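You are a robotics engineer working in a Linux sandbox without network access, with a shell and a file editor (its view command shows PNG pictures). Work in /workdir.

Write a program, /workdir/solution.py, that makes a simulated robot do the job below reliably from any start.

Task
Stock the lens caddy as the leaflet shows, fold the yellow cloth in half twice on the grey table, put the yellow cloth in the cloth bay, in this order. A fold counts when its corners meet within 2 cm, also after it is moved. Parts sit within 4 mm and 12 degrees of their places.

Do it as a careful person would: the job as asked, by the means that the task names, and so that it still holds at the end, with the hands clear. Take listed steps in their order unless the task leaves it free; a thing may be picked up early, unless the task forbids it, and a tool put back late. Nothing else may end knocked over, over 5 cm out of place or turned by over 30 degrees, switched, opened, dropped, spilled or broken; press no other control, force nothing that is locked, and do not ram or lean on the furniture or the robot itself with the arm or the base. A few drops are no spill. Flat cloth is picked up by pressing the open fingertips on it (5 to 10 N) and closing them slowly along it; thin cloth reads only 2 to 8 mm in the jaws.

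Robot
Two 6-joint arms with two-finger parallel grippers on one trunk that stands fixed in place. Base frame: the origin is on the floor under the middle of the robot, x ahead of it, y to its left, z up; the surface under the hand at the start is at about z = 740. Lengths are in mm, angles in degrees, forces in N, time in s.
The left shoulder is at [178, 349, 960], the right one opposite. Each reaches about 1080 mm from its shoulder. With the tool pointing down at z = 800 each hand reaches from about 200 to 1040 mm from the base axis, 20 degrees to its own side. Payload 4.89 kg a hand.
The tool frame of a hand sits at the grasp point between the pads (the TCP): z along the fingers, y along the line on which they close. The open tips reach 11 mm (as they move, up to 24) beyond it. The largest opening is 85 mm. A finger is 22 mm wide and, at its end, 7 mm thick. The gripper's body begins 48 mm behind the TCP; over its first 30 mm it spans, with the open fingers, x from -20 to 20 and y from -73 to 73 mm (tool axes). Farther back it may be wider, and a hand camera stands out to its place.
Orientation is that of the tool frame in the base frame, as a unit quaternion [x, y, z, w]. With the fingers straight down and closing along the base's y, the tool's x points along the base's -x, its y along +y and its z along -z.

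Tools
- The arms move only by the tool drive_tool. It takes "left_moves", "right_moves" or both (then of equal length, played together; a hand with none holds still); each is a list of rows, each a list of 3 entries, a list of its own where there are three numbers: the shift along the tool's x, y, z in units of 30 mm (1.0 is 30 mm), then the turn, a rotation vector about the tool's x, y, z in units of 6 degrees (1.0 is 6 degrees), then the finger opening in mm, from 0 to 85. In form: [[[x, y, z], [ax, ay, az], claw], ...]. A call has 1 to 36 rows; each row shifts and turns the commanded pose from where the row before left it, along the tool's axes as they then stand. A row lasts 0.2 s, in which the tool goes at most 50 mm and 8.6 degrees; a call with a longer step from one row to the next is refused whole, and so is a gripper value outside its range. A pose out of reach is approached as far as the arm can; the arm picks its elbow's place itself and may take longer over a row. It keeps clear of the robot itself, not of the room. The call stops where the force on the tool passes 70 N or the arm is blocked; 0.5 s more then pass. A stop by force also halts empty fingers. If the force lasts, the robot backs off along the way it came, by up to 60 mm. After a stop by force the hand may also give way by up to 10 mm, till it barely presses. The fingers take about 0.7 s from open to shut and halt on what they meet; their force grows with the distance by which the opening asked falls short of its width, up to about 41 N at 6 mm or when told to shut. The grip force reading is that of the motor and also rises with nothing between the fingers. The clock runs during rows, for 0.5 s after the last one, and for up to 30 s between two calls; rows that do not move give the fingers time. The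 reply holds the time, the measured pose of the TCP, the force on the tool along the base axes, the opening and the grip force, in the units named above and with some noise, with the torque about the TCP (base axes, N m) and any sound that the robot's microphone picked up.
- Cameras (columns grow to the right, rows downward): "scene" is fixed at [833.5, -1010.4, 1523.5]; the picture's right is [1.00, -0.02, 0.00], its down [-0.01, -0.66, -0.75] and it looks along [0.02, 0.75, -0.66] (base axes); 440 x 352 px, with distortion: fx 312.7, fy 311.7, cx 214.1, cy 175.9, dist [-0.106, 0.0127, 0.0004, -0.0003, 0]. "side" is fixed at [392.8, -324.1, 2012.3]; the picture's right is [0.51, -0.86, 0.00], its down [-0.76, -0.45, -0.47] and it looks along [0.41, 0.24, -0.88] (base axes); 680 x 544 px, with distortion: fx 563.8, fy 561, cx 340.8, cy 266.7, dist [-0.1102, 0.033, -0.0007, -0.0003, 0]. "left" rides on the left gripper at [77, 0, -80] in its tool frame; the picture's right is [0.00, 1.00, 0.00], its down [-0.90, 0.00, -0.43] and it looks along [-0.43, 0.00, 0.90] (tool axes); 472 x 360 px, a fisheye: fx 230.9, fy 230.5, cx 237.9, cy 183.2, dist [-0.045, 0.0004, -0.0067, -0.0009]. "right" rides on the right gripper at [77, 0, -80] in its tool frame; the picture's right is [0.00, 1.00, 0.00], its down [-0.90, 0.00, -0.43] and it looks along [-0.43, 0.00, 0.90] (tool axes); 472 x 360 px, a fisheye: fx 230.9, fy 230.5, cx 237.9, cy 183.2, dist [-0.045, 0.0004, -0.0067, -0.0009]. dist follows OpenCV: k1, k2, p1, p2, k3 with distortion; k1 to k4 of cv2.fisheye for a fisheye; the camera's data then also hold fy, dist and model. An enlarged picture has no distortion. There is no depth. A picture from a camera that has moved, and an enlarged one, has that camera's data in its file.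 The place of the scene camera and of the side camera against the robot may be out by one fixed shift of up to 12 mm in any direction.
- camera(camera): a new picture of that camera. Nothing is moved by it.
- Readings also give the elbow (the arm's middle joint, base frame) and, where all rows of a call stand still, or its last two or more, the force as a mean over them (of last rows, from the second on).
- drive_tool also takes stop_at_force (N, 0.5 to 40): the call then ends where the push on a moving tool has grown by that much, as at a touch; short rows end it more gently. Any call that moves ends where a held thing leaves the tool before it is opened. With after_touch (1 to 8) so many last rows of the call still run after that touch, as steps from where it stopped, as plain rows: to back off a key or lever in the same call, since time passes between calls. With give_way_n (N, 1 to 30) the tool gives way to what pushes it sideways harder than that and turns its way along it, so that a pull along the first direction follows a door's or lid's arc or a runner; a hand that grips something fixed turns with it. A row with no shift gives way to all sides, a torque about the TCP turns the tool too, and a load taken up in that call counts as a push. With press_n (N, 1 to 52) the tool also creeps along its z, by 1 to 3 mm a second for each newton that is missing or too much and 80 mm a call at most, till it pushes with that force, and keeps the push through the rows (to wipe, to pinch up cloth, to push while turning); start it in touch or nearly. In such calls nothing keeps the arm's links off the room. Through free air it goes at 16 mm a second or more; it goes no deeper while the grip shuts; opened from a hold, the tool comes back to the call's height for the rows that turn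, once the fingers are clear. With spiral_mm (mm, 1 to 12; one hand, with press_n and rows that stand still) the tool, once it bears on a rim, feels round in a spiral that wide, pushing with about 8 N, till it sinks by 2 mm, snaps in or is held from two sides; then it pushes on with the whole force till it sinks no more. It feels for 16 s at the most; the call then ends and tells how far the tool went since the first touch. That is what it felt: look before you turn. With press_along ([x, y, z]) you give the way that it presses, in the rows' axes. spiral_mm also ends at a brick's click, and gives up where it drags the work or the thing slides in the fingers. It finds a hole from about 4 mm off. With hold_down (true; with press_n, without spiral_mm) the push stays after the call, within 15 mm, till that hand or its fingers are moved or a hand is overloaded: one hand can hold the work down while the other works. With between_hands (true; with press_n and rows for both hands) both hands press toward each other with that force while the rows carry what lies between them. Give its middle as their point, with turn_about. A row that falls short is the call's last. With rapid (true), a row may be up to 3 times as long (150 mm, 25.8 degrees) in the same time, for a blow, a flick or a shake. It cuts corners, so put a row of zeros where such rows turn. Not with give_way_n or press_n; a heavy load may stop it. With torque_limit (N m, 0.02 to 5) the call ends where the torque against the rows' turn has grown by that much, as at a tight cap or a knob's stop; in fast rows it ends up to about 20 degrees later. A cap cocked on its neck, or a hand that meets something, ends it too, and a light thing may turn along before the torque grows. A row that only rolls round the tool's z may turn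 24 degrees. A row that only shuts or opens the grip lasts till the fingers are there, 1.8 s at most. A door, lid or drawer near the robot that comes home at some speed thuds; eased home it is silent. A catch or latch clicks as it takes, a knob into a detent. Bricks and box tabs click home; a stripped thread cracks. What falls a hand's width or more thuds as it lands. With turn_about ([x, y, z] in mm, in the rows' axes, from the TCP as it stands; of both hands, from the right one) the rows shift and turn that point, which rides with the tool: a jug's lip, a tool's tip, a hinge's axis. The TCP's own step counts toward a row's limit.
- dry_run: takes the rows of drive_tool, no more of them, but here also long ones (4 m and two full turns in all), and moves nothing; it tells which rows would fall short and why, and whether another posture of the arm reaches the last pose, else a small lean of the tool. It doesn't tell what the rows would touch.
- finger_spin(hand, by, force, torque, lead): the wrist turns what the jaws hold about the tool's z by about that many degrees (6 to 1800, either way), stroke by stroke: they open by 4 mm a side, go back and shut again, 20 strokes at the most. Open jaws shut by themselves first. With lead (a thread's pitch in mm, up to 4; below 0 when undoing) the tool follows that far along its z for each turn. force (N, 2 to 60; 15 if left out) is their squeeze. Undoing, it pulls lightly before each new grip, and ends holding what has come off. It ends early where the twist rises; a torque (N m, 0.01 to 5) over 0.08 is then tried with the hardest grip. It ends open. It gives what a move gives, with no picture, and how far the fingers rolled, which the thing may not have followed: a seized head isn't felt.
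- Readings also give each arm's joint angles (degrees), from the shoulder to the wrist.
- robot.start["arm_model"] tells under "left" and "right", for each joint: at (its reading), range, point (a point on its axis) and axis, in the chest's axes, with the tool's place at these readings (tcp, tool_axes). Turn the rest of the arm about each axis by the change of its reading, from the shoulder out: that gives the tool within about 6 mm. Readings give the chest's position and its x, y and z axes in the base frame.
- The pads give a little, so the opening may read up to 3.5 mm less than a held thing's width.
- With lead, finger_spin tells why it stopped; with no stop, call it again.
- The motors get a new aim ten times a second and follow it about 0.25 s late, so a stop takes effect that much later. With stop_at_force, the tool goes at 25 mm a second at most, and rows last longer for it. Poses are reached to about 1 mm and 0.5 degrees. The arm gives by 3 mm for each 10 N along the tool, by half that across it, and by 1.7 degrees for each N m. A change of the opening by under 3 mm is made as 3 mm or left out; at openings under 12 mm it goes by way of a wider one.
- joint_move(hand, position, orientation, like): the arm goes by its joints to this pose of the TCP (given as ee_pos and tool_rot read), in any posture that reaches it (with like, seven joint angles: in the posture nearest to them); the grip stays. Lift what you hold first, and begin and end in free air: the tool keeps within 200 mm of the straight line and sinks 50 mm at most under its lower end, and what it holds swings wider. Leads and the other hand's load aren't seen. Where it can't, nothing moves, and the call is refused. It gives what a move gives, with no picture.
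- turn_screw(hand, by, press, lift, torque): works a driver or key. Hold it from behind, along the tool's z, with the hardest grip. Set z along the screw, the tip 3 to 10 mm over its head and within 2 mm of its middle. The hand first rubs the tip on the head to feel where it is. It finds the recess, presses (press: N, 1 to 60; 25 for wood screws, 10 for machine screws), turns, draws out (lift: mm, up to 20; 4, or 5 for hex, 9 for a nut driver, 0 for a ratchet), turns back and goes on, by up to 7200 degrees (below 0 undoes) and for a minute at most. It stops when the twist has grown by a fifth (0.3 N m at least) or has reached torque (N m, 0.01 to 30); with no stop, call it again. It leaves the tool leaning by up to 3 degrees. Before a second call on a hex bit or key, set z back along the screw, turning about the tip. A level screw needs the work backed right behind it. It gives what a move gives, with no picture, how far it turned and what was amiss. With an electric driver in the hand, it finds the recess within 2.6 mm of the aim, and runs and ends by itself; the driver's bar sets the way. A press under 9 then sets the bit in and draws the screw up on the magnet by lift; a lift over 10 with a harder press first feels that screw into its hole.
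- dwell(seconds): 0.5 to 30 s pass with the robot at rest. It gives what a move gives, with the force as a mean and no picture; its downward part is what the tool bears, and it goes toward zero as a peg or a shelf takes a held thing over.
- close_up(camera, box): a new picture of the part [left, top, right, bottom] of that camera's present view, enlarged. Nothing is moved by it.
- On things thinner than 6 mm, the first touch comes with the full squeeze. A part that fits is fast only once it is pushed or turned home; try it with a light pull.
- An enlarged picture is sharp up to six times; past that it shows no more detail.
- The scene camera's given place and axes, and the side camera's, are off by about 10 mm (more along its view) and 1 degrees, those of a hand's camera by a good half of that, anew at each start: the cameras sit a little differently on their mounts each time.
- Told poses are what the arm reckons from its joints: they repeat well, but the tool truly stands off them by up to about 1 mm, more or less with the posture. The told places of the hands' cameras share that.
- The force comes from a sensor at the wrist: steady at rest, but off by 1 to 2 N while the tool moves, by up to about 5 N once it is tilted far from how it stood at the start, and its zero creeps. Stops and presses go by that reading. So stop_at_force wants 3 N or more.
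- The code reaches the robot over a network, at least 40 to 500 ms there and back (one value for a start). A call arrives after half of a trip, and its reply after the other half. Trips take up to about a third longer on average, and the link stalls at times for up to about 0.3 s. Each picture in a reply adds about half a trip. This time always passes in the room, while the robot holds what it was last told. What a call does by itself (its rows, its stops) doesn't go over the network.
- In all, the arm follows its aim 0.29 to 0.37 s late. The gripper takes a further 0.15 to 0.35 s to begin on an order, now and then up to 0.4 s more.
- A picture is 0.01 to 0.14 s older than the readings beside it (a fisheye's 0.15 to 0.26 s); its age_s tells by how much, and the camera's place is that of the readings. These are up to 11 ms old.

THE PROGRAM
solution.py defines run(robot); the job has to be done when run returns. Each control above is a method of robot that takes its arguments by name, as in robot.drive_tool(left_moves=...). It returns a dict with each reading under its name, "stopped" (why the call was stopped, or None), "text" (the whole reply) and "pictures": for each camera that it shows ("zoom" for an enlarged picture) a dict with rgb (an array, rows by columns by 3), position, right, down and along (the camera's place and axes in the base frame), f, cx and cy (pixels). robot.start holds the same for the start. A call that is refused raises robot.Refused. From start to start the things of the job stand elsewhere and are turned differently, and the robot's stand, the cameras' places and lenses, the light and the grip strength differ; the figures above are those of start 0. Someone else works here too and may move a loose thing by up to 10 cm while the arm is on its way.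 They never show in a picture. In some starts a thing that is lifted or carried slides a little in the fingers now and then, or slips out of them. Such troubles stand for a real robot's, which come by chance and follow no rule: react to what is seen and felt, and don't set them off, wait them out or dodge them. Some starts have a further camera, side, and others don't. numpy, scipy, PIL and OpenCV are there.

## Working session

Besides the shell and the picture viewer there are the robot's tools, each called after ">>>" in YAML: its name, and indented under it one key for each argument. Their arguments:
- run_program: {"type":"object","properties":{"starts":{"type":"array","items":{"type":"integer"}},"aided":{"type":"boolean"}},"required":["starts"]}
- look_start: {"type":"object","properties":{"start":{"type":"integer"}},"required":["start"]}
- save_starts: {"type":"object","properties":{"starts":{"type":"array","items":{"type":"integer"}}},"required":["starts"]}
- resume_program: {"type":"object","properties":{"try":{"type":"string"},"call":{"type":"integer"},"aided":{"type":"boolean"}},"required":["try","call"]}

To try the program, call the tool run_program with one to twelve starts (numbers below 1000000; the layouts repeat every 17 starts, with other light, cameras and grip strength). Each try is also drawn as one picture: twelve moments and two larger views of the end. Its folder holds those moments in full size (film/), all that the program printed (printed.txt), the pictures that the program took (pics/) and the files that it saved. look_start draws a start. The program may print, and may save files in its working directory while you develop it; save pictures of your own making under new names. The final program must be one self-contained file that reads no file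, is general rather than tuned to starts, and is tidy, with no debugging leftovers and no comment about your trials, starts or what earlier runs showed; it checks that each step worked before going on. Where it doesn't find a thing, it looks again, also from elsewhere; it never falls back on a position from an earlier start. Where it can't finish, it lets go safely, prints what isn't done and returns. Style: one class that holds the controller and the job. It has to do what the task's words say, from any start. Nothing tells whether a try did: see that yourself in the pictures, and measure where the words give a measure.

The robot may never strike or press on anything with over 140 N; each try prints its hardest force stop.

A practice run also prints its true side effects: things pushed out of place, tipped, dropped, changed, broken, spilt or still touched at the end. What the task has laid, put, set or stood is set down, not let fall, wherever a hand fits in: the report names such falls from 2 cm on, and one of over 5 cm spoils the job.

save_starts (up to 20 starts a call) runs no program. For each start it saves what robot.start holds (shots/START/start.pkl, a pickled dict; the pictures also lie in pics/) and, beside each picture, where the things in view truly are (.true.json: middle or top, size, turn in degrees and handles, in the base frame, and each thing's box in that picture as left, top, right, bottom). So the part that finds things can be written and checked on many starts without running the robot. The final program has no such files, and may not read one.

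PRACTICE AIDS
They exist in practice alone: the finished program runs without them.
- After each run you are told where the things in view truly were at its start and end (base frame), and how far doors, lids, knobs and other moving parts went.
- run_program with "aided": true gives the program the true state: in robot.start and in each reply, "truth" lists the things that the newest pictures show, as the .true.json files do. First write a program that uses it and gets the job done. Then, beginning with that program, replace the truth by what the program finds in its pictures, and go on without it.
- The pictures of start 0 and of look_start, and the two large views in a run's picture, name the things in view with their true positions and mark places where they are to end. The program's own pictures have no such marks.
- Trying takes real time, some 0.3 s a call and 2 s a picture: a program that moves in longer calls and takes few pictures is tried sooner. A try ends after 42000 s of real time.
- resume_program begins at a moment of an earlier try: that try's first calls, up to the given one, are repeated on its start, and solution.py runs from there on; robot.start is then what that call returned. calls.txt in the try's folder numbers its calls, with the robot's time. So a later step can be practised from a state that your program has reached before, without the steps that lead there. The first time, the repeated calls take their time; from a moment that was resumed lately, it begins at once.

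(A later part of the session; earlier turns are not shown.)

```bash
cd /workdir && cat src/72_edge* src/75_fold*
```

```text
    # ---------------------------------------- taking the cloth at the table's edge

    def find_edge(self):
        """Measures where exactly the table's front edge runs."""
        points = np.linspace(-220, 220, 80)[:, None] * AROUND[1]
        outline = points, np.tile(AROUND[1], (len(points), 1)), {}
        shifts = np.arange(-16.0, 17.0)[:, None] * AROUND[0]
        self.park("left")
        self.opening["right"] = 85.0
        for lane in (-150, -300, 0):
            place = np.array([self.table[0][0], lane, TABLE_Z])
            pose = self.viewpoint("right", place + [90, 0, 0], 280, 0)
            if pose is not None and not self.travel("right", pose, rest=3):
                picture = self.look("right")
                scores = self.sweep(picture, lambda *_: outline, (place, Rotation.identity()), shifts, 1.0)
                body = place + shifts[scores.argmax()], Rotation.identity()
                body, quality = self.align(picture, lambda *_: outline, body, [2, 0, 0, 0, 0, 0])
                self.note("edge", body[0], self.table[0], quality, scores.max(), picture=picture, shape=lambda *_: outline, body=body)
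                if quality > 0.5:
                    self.table[0][0] = body[0][0]
                    return
        raise self.Unfinished("the table's edge was not made out")

    def slide(self, cloth, place, along, moves):
        """Presses one hand's open fingertips on the cloth, on both sides of a place, and slides it.

        moves are the places to which that one goes, each with the angle by which the cloth has then been turned.
        Tells whether the hand got there.
        """
        plans = []
        for hand, twist in product(HANDS, (90, -90)):
            yaw = self.wrap(self.heading(along) + twist, self.bearing(hand, place))
            for options in zip(*(self.pinch_options(to, yaw + angle, STRADDLE) for to, angle in [(place, 0), *moves])):
                cost = options[0][0] + 3 * (hand == "left") + abs(yaw + moves[-1][1] / 2 - self.bearing(hand, place)) / 60
                plans.append((cost, hand, [pose for _, pose in options]))
        for cost, hand, way in sorted(plans, key=lambda plan: plan[0]):
            if all(any(self.allowed(hand, [(cost, pose)], (0, HOVER))) for pose in self.passed(way)):
                break
        else:
            return False
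        self.note("slide", hand, cost, *way)
        self.opening[hand] = STRADDLE
        if (not self.assemble({hand: self.raised(way[0], HOVER)})
                or self.go(hand, self.raised(way[0], 45), step=25.0, rest=2) or not self.unshifted(hand, cloth)):
            return False
        self.go(hand, self.raised(way[0], 20), step=15.0)
        self.go(hand, self.raised(way[0], 2), step=5.0, stop_at_force=3)
        self.drive({hand: self.still(hand, 4)}, press_n=9)
        self.cl("pressed")
        sunk = self.pose(hand)[2] - way[0][2]
        stopped = self.go(hand, *(self.raised(pose, sunk) for pose in way[1:]), step=8.0, rest=2, press_n=9)
        self.cl("slid")
        self.note("slid", self.pose(hand) - way[-1], self.now[hand + "_force"])
        self.go(hand, self.raised(self.pose(hand), 8), step=2.5)
        self.go(hand, self.raised(self.pose(hand), HOVER), step=25.0)
        return not stopped

    def offer(self, cloth, corners):
        """Slides the cloth till a side stands out over the table's edge, where the hands can best take it.

        Returns the place near which it then lies.
        """
        middle, place = corners.mean(0), cloth["middle"]
        lanes = {lane: self.plan_fold(lane, CLOTH / (1 + self.folds))[0] for lane in range(-300, 41, 20)} if self.folds < 2 else {middle[1]: 0}
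        angle = -self.heading(self.inward(cloth, corners))
        self.open_heading += angle
        outline = np.c_[cloth["outline"][::12] - place[:2], np.zeros(len(cloth["outline"][::12]))]
        turned = self.turn(angle).apply(outline)
        back = self.turn(angle).apply(np.r_[place[:2] - middle, 0])
        ends = {lane: np.array([self.table[0][0] - TAB, lane, TABLE_Z]) + back for lane in lanes}
        end = min(ends, key=lambda lane: lanes[lane] + abs(ends[lane][1] - place[1]) / 12
                  + 2 * max(0, 20 - self.leeway(np.maximum(ends[lane] + turned, self.table[0][0] * AROUND[0] + [40, -9999, 0])).min()))
        moves = [(ends[end], angle)]
        if abs(angle) > 15:
            swept = np.vstack([self.turn(part).apply(outline) for part in np.linspace(0, angle, 8)])
            spots = self.plane(self.table[0], self.table[1], 10.0, TABLE_Z).reshape(-1, 3)
            costs = (np.linalg.norm(spots - place, axis=1) + np.linalg.norm(spots - ends[end], axis=1)) / 12
            spots, costs = spots[costs < costs.min() + 40], costs[costs < costs.min() + 40]
            spot = spots[np.argmin(costs + 2 * np.maximum(0, 8 - self.leeway(spots[:, None] + swept).min(1)))]
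            moves = [(spot, 0), (spot, angle), *moves]
        _, short, long = self.rectangle(cloth)
        along = long if np.linalg.norm(long) > 1.4 * np.linalg.norm(short) else corners[0] - corners[1]
        return ends[end] if self.slide(cloth, place, along, moves) else place

    def face_pose(self, hand, flat, place, heading=0.0, swing=0.0, tilt=0.0, opening=0.0):
        """The pose that has the lower fingertip at a place.

        flat is the tool's rotation as it clamps a cloth that lies straight ahead. From there it is tilted
        about the line on which it closes, swung further over, and turned to a heading.
        """
        across = flat.inv().apply(AROUND[1])
        tip = np.array([0, -np.sign(flat.apply(AROUND[1])[0]) * opening / 2, self.tip_length(opening)])
        tip += 11 * abs(across[2]) * self.unit(UP - across[2] * across)
        rotation = Rotation.from_euler("ZY", [heading, -swing], degrees=True) * flat * Rotation.from_euler("y", tilt, degrees=True)
        return self.pose_of(hand, place - rotation.apply(tip), rotation)

    def clamp_options(self, hand, y, sides):
        """Costs and poses at which a hand clamps the cloth at the table's edge, with its camera on one of these sides."""
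        options, place = [], np.array([self.table[0][0] - 3, y, TABLE_Z + 10])
        for side, lean, tilt in product(sides, (42, 38, 34), range(-30, 31, 10)):
            flat = Rotation.from_euler("YX", [-lean, tilt], degrees=True) * self.attitude([0, 0, 0, -90 * side, 0, 0])
            if self.fits(hand, self.face_pose(hand, flat, place - [35, 0, 45], opening=85.0)):
                options.append(((42 - lean) ** 2 / 4 + abs(tilt) / 3 + tilt ** 2 / 100, self.face_pose(hand, flat, place)))
        return options

    def face_stance(self, flats, middle, heading, swing, span, give=24):
        """The cost and the poses of holding the clamped cloth in this way; the hands may give by some degrees."""
        options = {}
        for hand, flat in flats.items():
            place = middle + self.turn(heading).apply([0, SIDE[hand] * span / 2, 0])
            options[hand] = [(abs(more) / 3 + abs(tilt), self.face_pose(hand, flat, place, heading, swing + more, tilt))
                             for more, tilt in product(range(-give, give + 1, 6), repeat=2)]
        return self.easiest(options)

    def carry(self, *stations, **options):
        """Takes the clamped cloth through stations of middle, heading and swing; tells whether it got there."""
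        ways, span = [], self.station[5]
        for station in (np.r_[(*station, span)] for station in stations):
            count = 1 + int(max(abs(station[3] - self.station[3]) / 25, np.linalg.norm(station[:3] - self.station[:3]) / 170))
            ways += [self.face_stance(self.clamped, at[:3], *at[3:])[1] for at in np.linspace(self.station, station, count + 1)[1:]]
            self.station = station
        if None in ways:
            self.note("NO FACE STANCE", stations)
            return False
        return not self.move({hand: [way[hand] for way in ways] for hand in self.clamped}, **options) and self.holds_cloth()

    def stations(self, way, origin, heading=0.0):
        """The stations of a way that is given as steps ahead and up, and swings, from a place and along a heading."""
        return [(origin + self.turn(heading).apply([ahead, 0, up]), heading, swing) for ahead, up, swing in way]

    def work_jaws(self, openings):
        """Takes the clamping jaws through these openings while their lower fingertips stay at their places."""
        rows = {}
        for hand, flat in self.clamped.items():
            lower = -np.sign(flat.apply(AROUND[1])[0])
            tips = np.array([[0, lower * opening / 2, self.tip_length(opening)] for opening in [self.opening[hand], *openings]])
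            rows[hand] = [[(-step / 30).tolist(), [0, 0, 0], float(opening)] for step, opening in zip(np.diff(tips, axis=0), openings)]
            self.opening[hand] = float(openings[-1])
        self.drive(rows)

    def clamp(self, cloth, flats, lanes):
        """Shuts the jaws across the cloth where it stands out over the table's edge, each hand at its y.

        The lower finger comes up from below. Tells whether they hold it.
        """
        def at(ahead, up):
            return {hand: self.face_pose(hand, flat, np.array([self.table[0][0] + ahead, lanes[hand], TABLE_Z + up]), opening=85.0)
                    for hand, flat in flats.items()}

        def way(*steps):
            return {hand: [at(*step)[hand] for step in steps] for hand in flats}

        level = 3.0 + 2 * self.folds
        self.opening.update({hand: 85.0 for hand in flats})
        if (not self.assemble(at(-35, 70)) or self.move(way((-35, 10)), step=25.0, rest=2)
                or not all(self.unshifted(hand, cloth) for hand in flats)):
            return False
        if (self.move(way((-35, -UNDER), (-12, -UNDER)), step=12.0) or self.move(way((-3, -UNDER)), step=4.0, rest=1, stop_at_force=6)
                or self.dev_peek("under") or self.move(way((-3, level)), step=5.0, rest=1, stop_at_force=6)):
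            self.move(way((-35, -UNDER), (-35, 70)), step=15.0)
            return False
        self.dev_peek("risen")
        self.clamped = flats
        self.station = np.r_[self.table[0][0] - 3, np.mean(list(lanes.values())), TABLE_Z + level, 0, 0, np.ptp(list(lanes.values()))]
        self.work_jaws(np.r_[np.arange(77, 20, -8), 15, 9, np.zeros(7)])
        self.dev_peek("shut")
        self.note("clamped", self.folds, *[x for hand in flats for x in (hand, self.width(hand), self.now[hand + "_grip_force"], self.now[hand + "_force"])])
        if not self.holds_cloth():
            self.unclamp(32)
        return bool(self.clamped)

    def unclamp(self, back):
        """Opens the clamping jaws and draws the lower fingers from under the cloth, this far back and then up."""
        self.work_jaws([0, 8, 14, 20, 20, 20])
        self.dev_peek("opened")
        hands, self.clamped = list(self.clamped), {}
        way = self.turn(self.station[3]).apply([-back, 0, 0])
        self.move({hand: [self.pose(hand) + np.r_[way + (36 - back) * UP, 0, 0, 0]] for hand in hands}, step=4.0)
        self.dev_peek("drawn")
        self.move({hand: [self.raised(self.pose(hand), HOVER)] for hand in hands}, step=20.0)

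    # ------------------------------------------------- folding it and stowing it

    def plan_fold(self, lane, width):
        """The cost of folding a cloth of this width at this y, and the rotation in which each hand clamps it."""
        span = width - 2 * INSET
        cost, poses = self.easiest({hand: self.clamp_options(hand, lane + SIDE[hand] * span / 2, [SIDE[hand]]) for hand in HANDS})
        if poses is None:
            return cost, None
        flats = {hand: self.attitude(pose) for hand, pose in poses.items()}
        farthest = self.stations(FOLD_DRAW, np.array([self.table[0][0], lane, TABLE_Z]))[-1]
        return cost + self.face_stance(flats, *farthest, span)[0] / 2, flats

    def free_corners(self, guesses):
        """The corners of the cloth's part that lies on the table, each from its hand's camera and near its guess.

        Returns them and by how many mm they miss being square corners at those places.
        """
        corners, misses = [], []
        for hand, guess in zip(HANDS, guesses):
            grid = np.r_[guess, TABLE_Z + 2] + self.plane((-60, -90), (60, 45), 1.0, 0) * [1, SIDE[hand], 1]
            picture = self.look(hand, grid[::20, ::20])
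            mask = self.cloth_mask(picture, self.project(picture, grid), 300)
            self.keep("free", dict(p=picture, guess=guess, t=self.truth("yellow cloth")))
            if mask is None:
                return guesses, np.inf
            points, ways = grid[mask, :2], np.diag([-1, SIDE[hand]])
            reach = points @ ways.sum(0)
            corners.append(points[reach >= reach.max() - 2].mean(0))
            misses.append(self.bluntness(points, corners[-1], ways))
            self.note("free", picture=picture, marks=np.r_[corners[-1], TABLE_Z + 2])
        shifts = corners - guesses
        self.dev_free(corners, misses, shifts)
        return np.array(corners), max(*misses, abs(shifts[0, 1] - shifts[1, 1]), shifts[:, 0].max() - 2)

    def fold(self, cloth, side):
        """Folds the cloth, whose near side stands out over the table's edge, in half.

        It is lifted by that side's corners and its other half is drawn in over the edge, which smooths it.
        If that half's corners lie well, the held ones are laid back on them. Returns the place near which it then lies.
        """
        origin, width = np.array([self.table[0][0], side[:, 1].mean(), TABLE_Z]), np.ptp(side[:, 1])
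        cost, flats = self.plan_fold(origin[1], width)
        self.note("fold", cost, side - [origin[0], 0], *[self.pose_of(hand, origin, flat)[3:] for hand, flat in (flats or {}).items()])
        if flats is None or not self.clamp(cloth, flats, {hand: origin[1] + SIDE[hand] * (width / 2 - INSET) for hand in HANDS}):
            return cloth["middle"]
        tabs = np.c_[origin[0] - 3 - side[:, 0], [0, 0]]
        free = np.c_[np.full(2, origin[0] + TRAILING), side[:, 1]] + tabs
        folded = (self.carry(*self.stations(FOLD_HANG, origin), step=20.0, rest=5) and not self.dev_peek("hang")
                  and self.carry(*self.stations(FOLD_DRAW, origin), step=18.0, rest=3))
        for way, step, most in ((FOLD_BACK, 12.0, 13 + 8 * self.slack()), (FOLD_DOWN, 5.0, 30)):
            if folded:
                self.dev_peek("look")
                free, miss = self.free_corners(free)
                meeting = np.r_[(free + tabs).mean(0), TABLE_Z + 3 * self.folds]
                heading = self.heading((free + tabs)[0] - (free + tabs)[1]) - 90
                folded = miss < most and self.carry(*self.stations(way, meeting, heading), step=step, rest=3)
        self.dev_peek("placed")
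        self.open_heading = self.open_heading if self.folds else 180.0
        self.folds = (self.folds + 1) * folded
        if not folded:
            return self.give_up(origin)
        self.unclamp(32)
        return self.station[:3] + [50, 0, 0]

    def give_up(self, origin):
        """Lays the clamped cloth down behind a place on the table's edge; returns the place near which it then lies."""
        self.misfolds += 1
        self.note("GIVE UP", *[self.width(hand) for hand in self.clamped])
        for station in self.stations(LAY_OUT if len(self.clamped) > 1 and self.holds_cloth() else SET_DOWN, origin):
            self.carry(station, step=15.0)
        self.unclamp(0)
        return origin + [140, 0, 0]

    def misfit(self, cloth):
        """How far the cloth's outline is from that of a neatly folded one. Up to 1 it will do."""
        seen = 2 * np.linalg.norm(self.rectangle(cloth)[1:], axis=1)
        gaps = (seen.prod() - cloth["area"] * CLOTH ** 2) / seen.sum()
        self.note("misfit", seen, gaps, cloth["area"], np.percentile(cloth["height"][cloth["depth"] > 4], [5, 50, 95, 99]))
        sides, leeway = ([128, 253], [9, 16]) if self.folds == 1 else ([128, 132], [11, 13])
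        return max(*(np.abs(seen - sides) / leeway), gaps / 9)

    def plan_stow(self, lane, aside):
        """The cost, the hand's rotation in the clamp and the stations of stowing the cloth, held this far aside of its middle."""
        best = np.inf, None, None
        for cost, pose, _ in islice(self.allowed(WORKER, self.clamp_options(WORKER, lane + aside, (1, -1)), (0,)), 12):
            flats = {WORKER: self.attitude(pose)}
            for way in self.caddy[1].apply(AROUND[[0, 1, 3]]):
                middle = self.in_caddy(BAY_MIDDLE * [1, 1, 0]) + aside * np.cross(UP, way)
                stations = self.stations(OVER_WALL, middle, self.wrap(self.heading(way), -30))
                total = cost + 3 * self.face_stance(flats, *stations[-1], 0)[0]
                if total < best[0]:
                    total += sum(self.face_stance(flats, *station, 0)[0] for station in stations[:3:2]) / 2
                    best = min(best, (total, flats, stations), key=lambda plan: plan[0])
        return best

    def stow(self, cloth, side):
        """Takes the folded cloth by its open side, which stands out over the table's edge, and lays it into the bay.

        Returns the place near which it then lies.
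        """
        self.check_room()
        origin = np.array([self.table[0][0], side[:, 1].mean(), TABLE_Z])
        aside = self.dev_aside * np.sin(np.radians(self.open_heading))
        cost, flats, stations = self.plan_stow(origin[1], aside)
        self.note("stow", cost, aside, side - [origin[0], 0], flats and self.pose_of(WORKER, origin, flats[WORKER])[3:], stations and stations[-1])
        if flats is None or not self.clamp(cloth, flats, {WORKER: origin[1] + aside}):
            return cloth["middle"]
        if not (self.carry(*self.stations(STOW_LIFT, origin + [0, aside, 0]), step=15.0, rest=3) and not self.dev_peek("hang")
                and self.carry(*stations[:2], step=20.0, rest=3)):
            return self.give_up(origin)
        self.dev_peek("wall")
        self.carry(*stations[2:], step=10.0, rest=2)
        self.dev_peek("placed")
        self.unclamp(14)
        return self.in_caddy(BAY_MIDDLE)

    def in_bay(self, cloth):
        """Whether the cloth lies on the bay's floor, within its walls."""
        outline = np.c_[cloth["outline"], np.full(len(cloth["outline"]), TABLE_Z)]
        local = self.caddy[1].inv().apply(outline - self.caddy[0]) - BAY_MIDDLE
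        self.note("in bay", local[:, :2].min(0), local[:, :2].max(0))
        return (np.abs(local[:, :2]) < BAY_HALF + 2).all()
```

```bash
cd /workdir && cat src/55_arms* src/60_cloth_see* src/65_cloth_hands*
```

```text
    # -------------------------------------------------------- both arms at once

    def limbs(self, hand, pose):
        """Balls, as x, y, z and radius, that fill a hand and its arm at a pose."""
        rotation = self.attitude(pose)
        along = rotation.apply(UP)
        wrist = pose[:3] - WRIST_BACK * along
        aside = self.turn(self.bearing(hand, wrist)).apply([0.0, 1.0, 0.0])
        link = wrist - WRIST_AHEAD * self.unit(np.cross(along, aside))
        forearm = link + SIDE[hand] * WRIST_ASIDE * aside
        back = self.shoulder[hand] - forearm
        rise = self.unit(np.cross(aside, back)) * np.sqrt(max(0.0, ARM_SPAN ** 2 - back @ back))
        elbow, inboard = forearm + 0.47 * back + 0.5 * rise, -SIDE[hand] * WRIST_ASIDE * aside
        balls = [np.c_[pose[:3] + rotation.apply(HAND_BALLS[:, :3]), HAND_BALLS[:, 3]]]
        for start, end, radius in ((wrist + 60 * along, wrist - 15 * along, 58), (link, forearm, 58),
                                   (forearm, elbow, 52), (elbow, elbow + inboard, 66),
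                                   (elbow + inboard, self.shoulder[hand] + inboard, 60)):
            balls.append(np.c_[np.linspace(start, end, 7), np.full(7, radius)])
        return np.vstack(balls)

    @staticmethod
    def apart(some, others):
        """The least distance between two sets of balls."""
        distances = np.linalg.norm(some[:, None, :3] - others[:, :3], axis=-1)
        return (distances - some[:, None, 3] - others[:, 3]).min(initial=1000.0)

    def tips_at(self, place, yaw, pitch=0.0, roll=0.0):
        """The pose that has the shut fingers' tips at a place."""
        pose = np.array([0, 0, 0, yaw, pitch, roll], float)
        pose[:3] = place - self.attitude(pose).apply(self.tip_length(0) * UP)
        return pose

    def tips(self, hand):
        pose = self.pose(hand)
        return pose[:3] + self.attitude(pose).apply(self.tip_length(0) * UP)

    def allowed(self, hand, options, rises):
        """Of the options, each a cost and a pose, those that clear the room at these rises; the cheapest first."""
        for cost, pose in sorted(options, key=lambda option: option[0]):
            if all(self.fits(hand, self.raised(pose, rise), 5, PINCH) for rise in rises):
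                balls = self.limbs(hand, pose)
                over = balls[2:][balls[2:, 0] + balls[2:, 3] > self.table[0][0]]
                if self.apart(balls, self.clutter) > 2 and (over[:, 2] - over[:, 3] > TABLE_Z).all():
                    yield cost, pose, balls

    def easiest(self, options, rises=(0,), gap=ARM_GAP):
        """The least cost at which each hand takes one of its options clear of the other, and the poses."""
        streams = [self.allowed(hand, options[hand], rises) for hand in options]
        found = [[] for _ in options]
        for count in (1, 8, 60):
            found = [some + list(islice(stream, count)) for some, stream in zip(found, streams)]
            for choice in sorted(product(*found), key=lambda choice: sum(option[0] for option in choice)):
                if len(choice) < 2 or self.apart(choice[0][2], choice[1][2]) > gap:
                    return sum(option[0] for option in choice), {hand: one[1] for hand, one in zip(options, choice)}
        return np.inf, None

    # ---------------------------------------------------------- seeing the cloth

    def spot_cloth(self, pictures):
        """Points all over the cloth, roughly; none if the pictures don't show it."""
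        grid = self.plane(self.table[0], self.table[1], 8.0, TABLE_Z + 20)
        yellow = self.share(pictures, [self.coloured(picture, "yellow") for picture in pictures], grid)[0]
        return grid[ndimage.binary_opening(yellow > 0.5, iterations=2)]

    def cloth_mask(self, picture, pixels, least):
        """Which of a grid of pixels show the largest yellow patch; None if it has fewer than so many."""
        yellow = self.sample(self.coloured(picture, "yellow"), pixels) > 0.5
        patches = ndimage.label(ndimage.binary_opening(ndimage.binary_closing(yellow, iterations=2)))[0]
        sizes = np.bincount(patches.ravel(), minlength=2)[1:]
        if sizes.max() < least:
            return None
        mask = ndimage.binary_fill_holes(patches == 1 + sizes.argmax())
        tone = self.sample(picture["tone"], pixels)
        tint = 1 - tone[..., 2] / np.maximum(tone[..., 0], 0.05)
        mask = (ndimage.binary_erosion(mask, iterations=3)
                | ndimage.binary_dilation(mask, iterations=2) & (tint > 0.62 * np.median(tint[mask])))
        return ndimage.gaussian_filter(mask.astype(float), 1.0) > 0.5

    def trace(self, picture, low, high):
        """The cloth as a picture shows it from above, mapped at 1 mm to the pixel between two places; or None.

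        depth is the distance from its outline, positive inside, and rough how much it is creased.
        """
        grid = self.plane(low, high, 1.0, self.ground((low + high) / 2) + 2)
        pixels = self.project(picture, grid)
        tone = self.sample(picture["tone"], pixels)
        mask = self.cloth_mask(picture, pixels, 0.07 * CLOTH ** 2)
        if mask is None:
            return None
        outline = max(cv2.findContours(mask.astype(np.uint8), cv2.RETR_EXTERNAL, cv2.CHAIN_APPROX_NONE)[0], key=len)
        outline = ndimage.gaussian_filter1d(outline[:, 0, ::-1].astype(float), 1.5, axis=0, mode="wrap")
        run = np.cumsum(np.linalg.norm(outline - np.roll(outline, 1, 0), axis=1))
        outline = np.stack([np.interp(np.arange(0, run[-1], 1.0), run, axis, period=run[-1]) for axis in outline.T], -1)
        depth = ndimage.distance_transform_edt(mask) - ndimage.distance_transform_edt(~mask)
        shade = np.log(tone[..., :2].mean(-1) + 0.05)
        rough = ndimage.gaussian_gradient_magnitude(shade, 2.0) * (depth > 5)
        shown = ndimage.binary_erosion(self.sample(picture["open"], pixels) > 0.99)
        return dict(grid=grid, origin=grid[0, 0, :2], depth=depth, rough=rough, outline=outline + grid[0, 0, :2],
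                    middle=grid[mask].mean(0), area=mask.sum() / CLOTH ** 2, whole=shown[depth > -4].all())

    def relief(self, pictures, grid):
        """How high the cloth stands over a grid: the level at which its weave matches in pictures taken side by side."""
        levels = np.arange(-7.5, 50, 1.5)
        layers = [np.dstack([np.log(picture["rgb"][..., :2].mean(-1) + 8), picture["open"] * self.coloured(picture, "yellow")])
                  for picture in pictures]
        costs = []
        for level in levels:
            weaves, missed = [], 0.0
            for picture, layer in zip(pictures, layers):
                shade, yellow = cv2.split(self.sample(layer, self.project(picture, grid + level * UP)))
                weave = ndimage.gaussian_filter(shade, 1.0) - ndimage.gaussian_filter(shade, (1.0, 3.5))
                weaves.append(weave / np.sqrt(cv2.GaussianBlur(weave ** 2, (0, 0), 3.0) + 1e-6))
                missed += (1 - yellow) / len(pictures)
            costs.append(cv2.GaussianBlur(np.var(weaves, 0) + 0.6 * missed, (0, 0), 4.0))
        best = np.clip(np.argmin(costs, 0), 1, len(levels) - 2)
        below, at, above = np.take_along_axis(np.array(costs), np.array([best - 1, best, best + 1]), 0)
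        height = levels[best] + 1.5 * np.clip((below - above) / np.maximum(2 * (below + above - 2 * at), 1e-6), -1, 1)
        glare = self.sample(pictures[0]["rgb"][..., 0], self.project(pictures[0], grid)) > 250
        return np.where((at < 0.62 * np.median(costs, 0)) & (ndimage.uniform_filter(1.0 * glare, 15) < 0.4), height, 0.0)

    def mapped(self, cloth, key, points):
        """The values of one of the cloth's maps at these points."""
        return self.sample(cloth[key], (np.asarray(points)[..., :2] - cloth["origin"])[..., ::-1], -300.0)

    def bends(self, cloth, arm):
        """The angle at each point of the outline between the points that far along it on both sides."""
        outline = cloth["outline"]
        ahead, behind = (self.unit(np.roll(outline, shift, 0) - outline) for shift in (-arm, arm))
        angles = np.degrees(np.arccos(np.clip(np.sum(ahead * behind, -1), -1, 1)))
        return np.where(self.mapped(cloth, "depth", outline + 11 * self.unit(ahead + behind)) > 0, angles, 180)

    def vertices(self, cloth):
        """The outline's corners, each with its place, its angle and the ends of its two straight sides.

        clean tells how flat and square it is, and trust how likely it is a corner of the cloth itself:
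        those are sharp, where a fold is round, and often have a whole side of the cloth beside them.
        """
        outline, angles = cloth["outline"], self.bends(cloth, 22)
        tips = np.clip(ndimage.minimum_filter1d(self.bends(cloth, 6), 17, mode="wrap"), 100, 150)
        found = []
        for index in np.flatnonzero((angles == ndimage.minimum_filter1d(angles, 41, mode="wrap")) & (angles < 145)):
            place, ways, ends = outline[index], [], []
            for way in (1, -1):
                side = np.roll(outline, -index, 0)[::way][4:int(1.1 * CLOTH)]
                ways.append(self.unit(side[30:50].mean(0) - side[:12].mean(0)))
                lengths = [length for length in range(10, len(side), 3)
                           if self.bow(side[:length]) < 2.5 + 0.035 * length]
                ends.append(side[max(lengths, default=10)])
            angle = np.degrees(np.arccos(ways[0] @ ways[1]))
            patch = self.plane((6, 6), (56, 56), 2.0, 0)[..., :2].reshape(-1, 2)
            rough = np.percentile(self.mapped(cloth, "rough", place + patch[patch.sum(1) < 70] @ ways), 95)
            runs = np.linalg.norm(ends - place, axis=1)
            clean = np.exp(-((angle - 90) / 24) ** 2 - (rough / 0.022) ** 2) * min(1.0, runs.min() / 60)
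            whole = np.exp(-((runs - 0.97 * CLOTH) / 20) ** 2).max()
            odds = np.exp((116 - tips[index]) / 10 + 1.7 * whole + 1.9 * clean + 0.09 * max(0, 75 - angle))
            found.append(dict(place=place, angle=angle, ends=ends, clean=clean, trust=odds / (1 + odds)))
        return found

    def bow(self, line):
        """How far a line of points strays from the chord between its ends."""
        along = self.unit(line[-1] - line[0])
        return np.abs((line - line[0]) @ [-along[1], along[0]]).max()

    def see_cloth(self, near):
        """Looks down on the cloth near a place till it is wholly in view; returns its map, or None."""
        hands = HANDS if self.ground(near) > TABLE_Z else HANDS[::-1]
        for hand, distance in ((hands[0], 370), (hands[0], 370), (hands[0], 450), (hands[1], 450)):
            middle = np.r_[near[:2], self.ground(near) + 2]
            poses = [self.viewpoint(hand, middle + [0, aside, 0], distance, 0) for aside in (0, 60, -60)]
            if any(pose is None for pose in poses):
                continue
            self.park(OTHER[hand])
            self.opening[hand] = 85.0
            if self.travel(hand, poses[0], rest=2):
                continue
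            cloth = self.trace(self.look(hand), middle - 280, middle + 280)
            if cloth is not None and cloth["whole"]:
                low, high = cloth["outline"].min(0) - 20, cloth["outline"].max(0) + 20
                bounds = np.c_[cloth["outline"], np.full(len(cloth["outline"]), middle[2])][::10, None] + 25 * AROUND
                pictures = [self.look(hand, bounds)]
                for pose in poses[1:]:
                    self.go(hand, pose, rest=3)
                    pictures.append(self.look(hand, bounds))
                cloth = self.trace(pictures[0], low, high)
                self.keep("cloth", dict(p=pictures, t=self.truth("yellow cloth"), low=low, high=high))
            if cloth is not None and cloth["whole"]:
                return dict(cloth, height=self.relief(pictures, cloth["grid"]))
            near = near if cloth is None else cloth["middle"]
        return None

    def leeway(self, points):
        """How far these points lie inside the free part of the table."""
        return self.sample(self.free, (points[..., :2] - self.table[0] + 200)[..., ::-1] / 4, -200.0)

    def find_cloth(self, near):
        """The cloth's map, from near a place or else from wherever on the table it lies."""
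        for hand in (*HANDS[::-1], None):
            cloth = None if near is None else self.see_cloth(near)
            if cloth is not None:
                self.cl("STATE")
                return cloth
            points = self.spot_cloth(self.overview(hand)) if hand else []
            near = np.median(points, 0) if len(points) else None
        raise self.Unfinished("the cloth was not found")

    def map_room(self):
        """Maps the free part of the table and fills what stands on it with balls."""
        grid = self.plane(self.table[0] - 200, self.table[1] + 200, 4.0, TABLE_Z)
        local = self.caddy[1].inv().apply(grid.reshape(-1, 3) - self.caddy[0]).reshape(grid.shape)
        outside = (np.abs(local[..., :2]) - CADDY_HALF).max(-1)
        free = ((grid[..., :2] > self.table[0]) & (grid[..., :2] < self.table[1])).all(-1) & (outside > 0)
        walls = (np.abs(outside + 2) < 2) | (outside < 0) & (np.abs(local[..., 1] - BAY_MIDDLE[1] + BAY_HALF[1] + 2) < 2)
        balls = [np.insert(grid[walls][::3] + (CADDY_TOP - 5) * UP, 3, 5.0, axis=1)]
        for name, (foot, rotation) in self.parts.items():
            radius = PARTS[name]["hole"][2]
            axis = np.linspace(radius, self.height(name) - radius / 2, 5)[:, None] * rotation.apply(UP)
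            balls.append(np.insert(foot + axis, 3, radius + 2, axis=1))
            free &= np.linalg.norm(grid[..., :2] - foot[:2], axis=-1) > radius + 10
        if self.leaflet is not None:
            behind, aside, _ = np.moveaxis(grid - self.leaflet, -1, 0)
            free &= (behind < -8) | (behind > EASEL_DEPTH) | (np.abs(aside) > EASEL_HALF + 8)
            board = [self.leaflet + [6, y, 4] + share * EASEL_TOP for share in np.linspace(0, 1, 13)
                     for y in np.linspace(8 - EASEL_HALF, EASEL_HALF - 8, 15)]
            balls.append(np.insert(board, 3, 22.0, axis=1))
        self.free = 4 * (ndimage.distance_transform_edt(free) - ndimage.distance_transform_edt(~free))
        self.clutter = np.vstack(balls)

    # -------------------------------------------------------- handling the cloth

    def pinch_options(self, place, yaw, opening, cost=0.0):
        """Costs and poses at which the open fingertips stand on both sides of a place, at any pitch."""
        options, place = [], np.r_[place[:2], self.ground(place)]
        for pitch in range(-40, 41, 8):
            pose = np.array([0, 0, 0, yaw, pitch, 0], float)
            touch = [np.clip(pitch / 2, -7, 7), 0, self.tip_length(opening) + 1.5]
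            pose[:3] = place - self.attitude(pose).apply(touch)
            options.append((cost + abs(pitch) / 6 + pitch ** 2 / 150, pose))
        return options

    def ridge_options(self, hand, place, inward, opening):
        """Pinches that raise a ridge along a way into the cloth, with the camera outside it if that can be."""
        yaws = self.wrap(self.heading(inward) + np.array([0, 180]), self.bearing(hand, place))
        return [option for yaw, cost in zip(yaws, (0, 12)) for option in self.pinch_options(place, yaw, opening, cost)]

    def corner_options(self, hand, cloth, place, inward):
        """Pinches, at every yaw, as near to a place on the outline as can be; best with their ridge along a way inward.

        Both fingertips have to stand on the cloth unless it is bunched up between them.
        """
        spots = self.plane(place - 70, place + 70, 2.0, 0).reshape(-1, 3)
        spots = spots[(self.mapped(cloth, "depth", spots) > 7) & (spots[:, 0] > self.table[0][0] + 22)]
        bunched = self.mapped(cloth, "height", spots) > 9
        costs = np.linalg.norm(spots[:, :2] - place, axis=1) / 2
        costs += 0.7 * np.maximum(0, 14 - self.mapped(cloth, "depth", spots))
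        costs += sum(25 * (np.linalg.norm(spots[:, :2] - miss[:2], axis=1) < 26) for miss in self.missed)
        low = self.clutter[self.clutter[:, 2] < TABLE_Z + CADDY_TOP]
        costs += 3 * np.maximum(0, 36 - np.linalg.norm(spots[:, None, :2] - low[:, :2], axis=-1).min(1))
        options = []
        for askew in range(-180, 180, 15) if len(spots) else ():
            yaw = self.wrap(self.heading(inward) + askew, self.bearing(hand, place))
            pads = self.turn(yaw).apply([[0, PINCH / 2 + 3, 0], [0, -PINCH / 2 - 3, 0]])
            short = np.maximum(0, 7 - self.mapped(cloth, "depth", spots[:, None] + pads).min(1))
            total = costs + np.where(short < 3.5, 0.7 * short, np.where(bunched, 6.0, 100.0))
            cost = total.min() + 9 * np.sin(np.radians(askew)) ** 2 + abs(askew) / 30 + 4 * (askew != 0)
            options += self.pinch_options(spots[total.argmin()], yaw, PINCH, cost) if total.min() < 100 else []
        return options

    def unshifted(self, hand, cloth):
        """Whether a hand's camera shows the cloth where it was mapped."""
        picture = self.look(hand)
        grid = self.plane(self.tips(hand) - 90, self.tips(hand) + 90, 3.0, TABLE_Z + 3)
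        yellow, shown = self.share([picture], [self.coloured(picture, "yellow")], grid)
        depth = self.mapped(cloth, "depth", grid)
        blur = np.percentile(cloth["height"][cloth["depth"] > 5], 95)
        inside, outside = (shown > 0) & (depth > 8 + blur / 2), (shown > 0) & (depth < -12 - 1.5 * blur)
        wrong = np.sum(inside & (yellow < 0.5)) + np.sum(outside & (yellow > 0.5))
        self.note("unshifted", hand, wrong, inside.sum(), picture=picture if wrong > 20 else None)
        return wrong < 40 + 0.12 * inside.sum()

    def outside(self, hand, pose, middle, rise):
        """The pose raised, and drawn away from the middle between the hands as far as there is room."""
        away = np.r_[(pose[:2] - middle[:2]) / max(50.0, np.linalg.norm(pose[:2] - middle[:2])), 0, 0, 0, 0]
        options = [(-by, self.raised(pose, rise) + by * away) for by in (40, 20)]
        return next(self.allowed(hand, options, (0,)), (0, self.raised(pose, rise)))[1]

    def pinch(self, cloth, poses, heading, opening, anchor=None):
        """Pinches the cloth up with one hand or both, to draw it off along a heading; tells whether they hold it.

        While the jaws shut, the fingertips on the side of the anchor, a place, stand still.
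        """
        across = self.turn(heading).apply([0, 1, 0])
        middle = np.mean([pose[:3] for pose in poses.values()], 0)
        self.opening.update({hand: opening for hand in poses})
        if not (self.assemble({hand: self.outside(hand, pose, middle, HOVER) for hand, pose in poses.items()})
                and not self.move({hand: [self.raised(pose, 45)] for hand, pose in poses.items()}, step=25.0, rest=2)
                and all(self.unshifted(hand, cloth) for hand in poses)):
            return False
        self.move({hand: [self.raised(pose, 20)] for hand, pose in poses.items()}, step=15.0)
        self.move({hand: [self.raised(pose, 2)] for hand, pose in poses.items()}, step=5.0, stop_at_force=5)
        self.facing = heading
        for hand, pose in poses.items():
            inward = 0 * UP if anchor is None else self.unit(np.r_[anchor[:2] - self.tips(hand)[:2], 0])
            self.pinched[hand] = dict(side=np.sign((pose[:3] - middle) @ across), twist=pose[3] - heading, pitch=pose[4],
                                      slide=self.turn(-pose[3]).apply(inward) * [0, 1, 0])
        self.gather(np.r_[opening, opening, np.arange(opening - 5, 0, -5), 0, 0, 0], 7)
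        self.note("pinched", *[x for hand in poses for x in (hand, self.pose(hand), self.pose(hand)[:3] - poses[hand][:3], self.width(hand))])
        self.move({hand: [self.raised(self.pose(hand), 15)] for hand in poses}, step=8.0)
        self.missed += [pose[:3] for hand, pose in poses.items() if not self.grips(hand)]
        return self.holds_cloth()

    def gather(self, openings, press):
        """Takes the jaws through these openings with their tips pressed on the cloth, each hand along its slide."""
        rows = {}
        for hand, grip in self.pinched.items():
            pose = self.pose(hand)
            way = self.attitude(pose).inv().apply(self.turn(pose[3]).apply(grip["slide"]))
            changes = np.diff(openings, prepend=self.opening[hand])
            rows[hand] = [[(-way * change / 60).tolist(), [0, 0, 0], float(opening)]
                          for opening, change in zip(openings, changes)]
            self.opening[hand] = float(openings[-1])
        self.drive(rows, press_n=press)

    def grips(self, hand):
        return self.width(hand) > 0.6

    def holds_cloth(self):
        return all(self.grips(hand) for hand in self.pinched or self.clamped)

    def hold(self):
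        """The middle between the pinching fingertips, and their span."""
        tips = np.array([self.tips(hand) for hand in self.pinched])
        return tips.mean(0), np.linalg.norm(tips[0] - tips[-1])

    def stance(self, middle, heading, span, grips=None):
        """The cost and the poses, leaning as little as they may, of holding the cloth in this way."""
        options = {}
        for hand, grip in (grips or self.pinched).items():
            place = middle + self.turn(heading).apply([0, grip["side"] * span / 2, 0])
            wanted = heading + grip["twist"]
            yaw = np.clip(wanted, *(self.bearing(hand, place) + np.array([-145, 145])))
            sideways = 1.5 if place[2] > TABLE_Z + 35 else 6.0
            options[hand] = [(np.hypot(pitch - grip["pitch"], sideways * roll) / 3 + abs(wanted - yaw),
                              self.tips_at(place, yaw, pitch, roll)) for pitch, roll in LEANS if sideways * abs(roll) < 150]
        return self.easiest(options)

    def bring(self, *stations, **options):
        """Carries the pinched cloth through stations of middle, heading and span; tells whether it got there."""
        middle, span = self.hold()
        last, ways = np.r_[middle, self.facing, span], []
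        for station in (np.r_[station] for station in stations):
            count = 1 + int(max(abs(station[3] - last[3]) / 25, np.linalg.norm(station[:3] - last[:3]) / 170))
            ways += [self.stance(at[:3], *at[3:])[1] for at in np.linspace(last, station, count + 1)[1:]]
            last = station
        if None in ways:
            self.note("NO STANCE", stations)
            return False
        stopped = self.move({hand: [way[hand] for way in ways] for hand in self.pinched}, **options)
        self.facing = last[3] + np.mean([self.pose(hand)[3] - ways[-1][hand][3] for hand in self.pinched]) * bool(stopped)
        return not stopped and self.holds_cloth()

    def stretch(self, most):
        """Draws the hands apart till the cloth between them is taut, and eases off a little."""
        middle, span = self.hold()
        poses = self.stance(middle, self.facing, most)[1]
        if poses is not None:
            self.move({hand: [pose] for hand, pose in poses.items()}, step=2.5, stop_at_force=3.5)
        middle, span = self.hold()
        self.note("stretched", span, self.now["left_force"], self.now["right_force"], self.width("left"), self.width("right"))
        return self.holds_cloth() and self.bring((middle, self.facing, span - 8), step=10.0, rest=2)

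    def plan_lay(self, footprint, path, ends, headings, aim):
        """The stations along which the hanging cloth is laid on a free part of the table, or None.

        The footprint and the path, as steps ahead and up, are given from where the hands' middle
        ends, with x along their heading. It ends at one of the ends, best with the cloth near the aim;
        headings rates each heading.
        """
        plans, span = [], self.hold()[1]
        for heading, awkward in headings.items():
            turn = self.turn(heading)
            room = self.leeway(ends[:, None] + turn.apply(footprint)).min(1)
            reach = np.linalg.norm(ends + turn.apply(footprint.mean(0)) - aim, axis=1)
            costs = 2 * np.maximum(0, 25 - room) + reach / 10 + awkward
            plans += [(costs[index], ends[index], heading) for index in np.argsort(costs)[:1 + 10 // len(headings)]]
        best = np.inf, None
        for cost, end, heading in sorted(plans, key=lambda plan: plan[0])[:10]:
            way = self.turn(heading).apply([1, 0, 0])
            stations = [(end + ahead * way + up * UP, heading, span) for ahead, up in path]
            if cost < best[0]:
                cost += sum(self.stance(*station)[0] for station in (*stations[:2], stations[-1])) / 3
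                best = min(best, (cost, stations), key=lambda plan: plan[0])
        self.note("lay plan", best[0], best[1] and best[1][-1])
        return best[1]

    def lay(self, depth, half_width, awkward):
        """Lays the cloth, which hangs this deep, out by drawing it along the table; tells whether that went as planned."""
        footprint = self.footprint((25, half_width), (-235, max(half_width, 85)), (-depth - DRAG, 20))
        path = [(-depth - DRAG, depth + 15), (-DRAG - 20, 35), (0, LOW)]
        ends = self.plane(self.table[0], self.table[1], 12.0, TABLE_Z).reshape(-1, 3)
        headings = {heading: awkward(heading) for heading in self.wrap(np.arange(0, 360, 15), self.facing)}
        stations = self.plan_lay(footprint, path, ends, headings, WORKPLACE)
        return (stations is not None and self.bring(stations[0], step=30.0, rest=6)
                and self.bring(*stations[1:], step=22.0, rest=2))

    def lay_over_edge(self, length, half_width, aim):
        """Lets the cloth hang down before the table and draws it in over the edge, which opens its hems.

        Tells whether that went as planned.
        """
        reach = length + 25
        footprint = self.footprint((20, half_width), (-length, half_width))
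        path = [(-reach - 70, length + 40), (-reach - 55, 40), (-reach, 26), (-45, 22), (0, LOW)]
        ends = self.plane(self.table[0] + [reach, 0], [self.table[0][0] + reach + 1, self.table[1][1]], 20.0, TABLE_Z)[0]
        stations = self.plan_lay(footprint, path, ends, {self.wrap(0.0, self.facing): 0}, aim)
        return (stations is not None and self.bring(stations[0], step=30.0, rest=3)
                and self.bring(*stations[1:], step=22.0, rest=2))

    def unpinch(self, smooth):
        """Sets the pinched cloth down, lowering it first if it still hangs, and lifts the hands off it.

        To smooth it, the fingertips press on it while they part, and come off it gently, as it is stretched then.
        Returns the place near which it lies.
        """
        (middle, span), hands = self.hold(), list(self.pinched)
        if middle[2] > self.ground(middle) + 30:
            places = self.plane(self.table[0], self.table[1], 20.0, TABLE_Z).reshape(-1, 3)
            place = places[np.argmax(np.minimum(self.leeway(places), 150) - np.linalg.norm(places - WORKPLACE, axis=1) / 5)]
            self.note("LOWERING", middle, place)
            self.bring((np.r_[place[:2], max(middle[2], TRAVEL_Z)], self.facing, span), step=25.0)
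            self.bring((place + 18 * UP, self.facing, span), step=25.0)
        middle = self.hold()[0]
        if smooth:
            self.move({hand: [self.raised(self.pose(hand), self.ground(middle) + 4 - self.tips(hand)[2])] for hand in hands},
                      step=5.0, stop_at_force=4)
            self.cl("touch")
            self.gather(np.r_[0, 0, 0, np.linspace(12, PINCH + 15, 9), PINCH + 15, PINCH + 15], 6)
            self.move({hand: [self.raised(self.pose(hand), 4)] for hand in hands}, step=0.6)
        else:
            self.jaws({hand: 30.0 for hand in hands}, 5)
        self.cl("opened")
        self.pinched = {}
        self.move({hand: [self.raised(self.pose(hand), 40)] for hand in hands}, step=10.0)
        self.move({hand: [self.outside(hand, self.pose(hand), middle, HOVER - 40)] for hand in hands}, step=25.0)
        return middle
```

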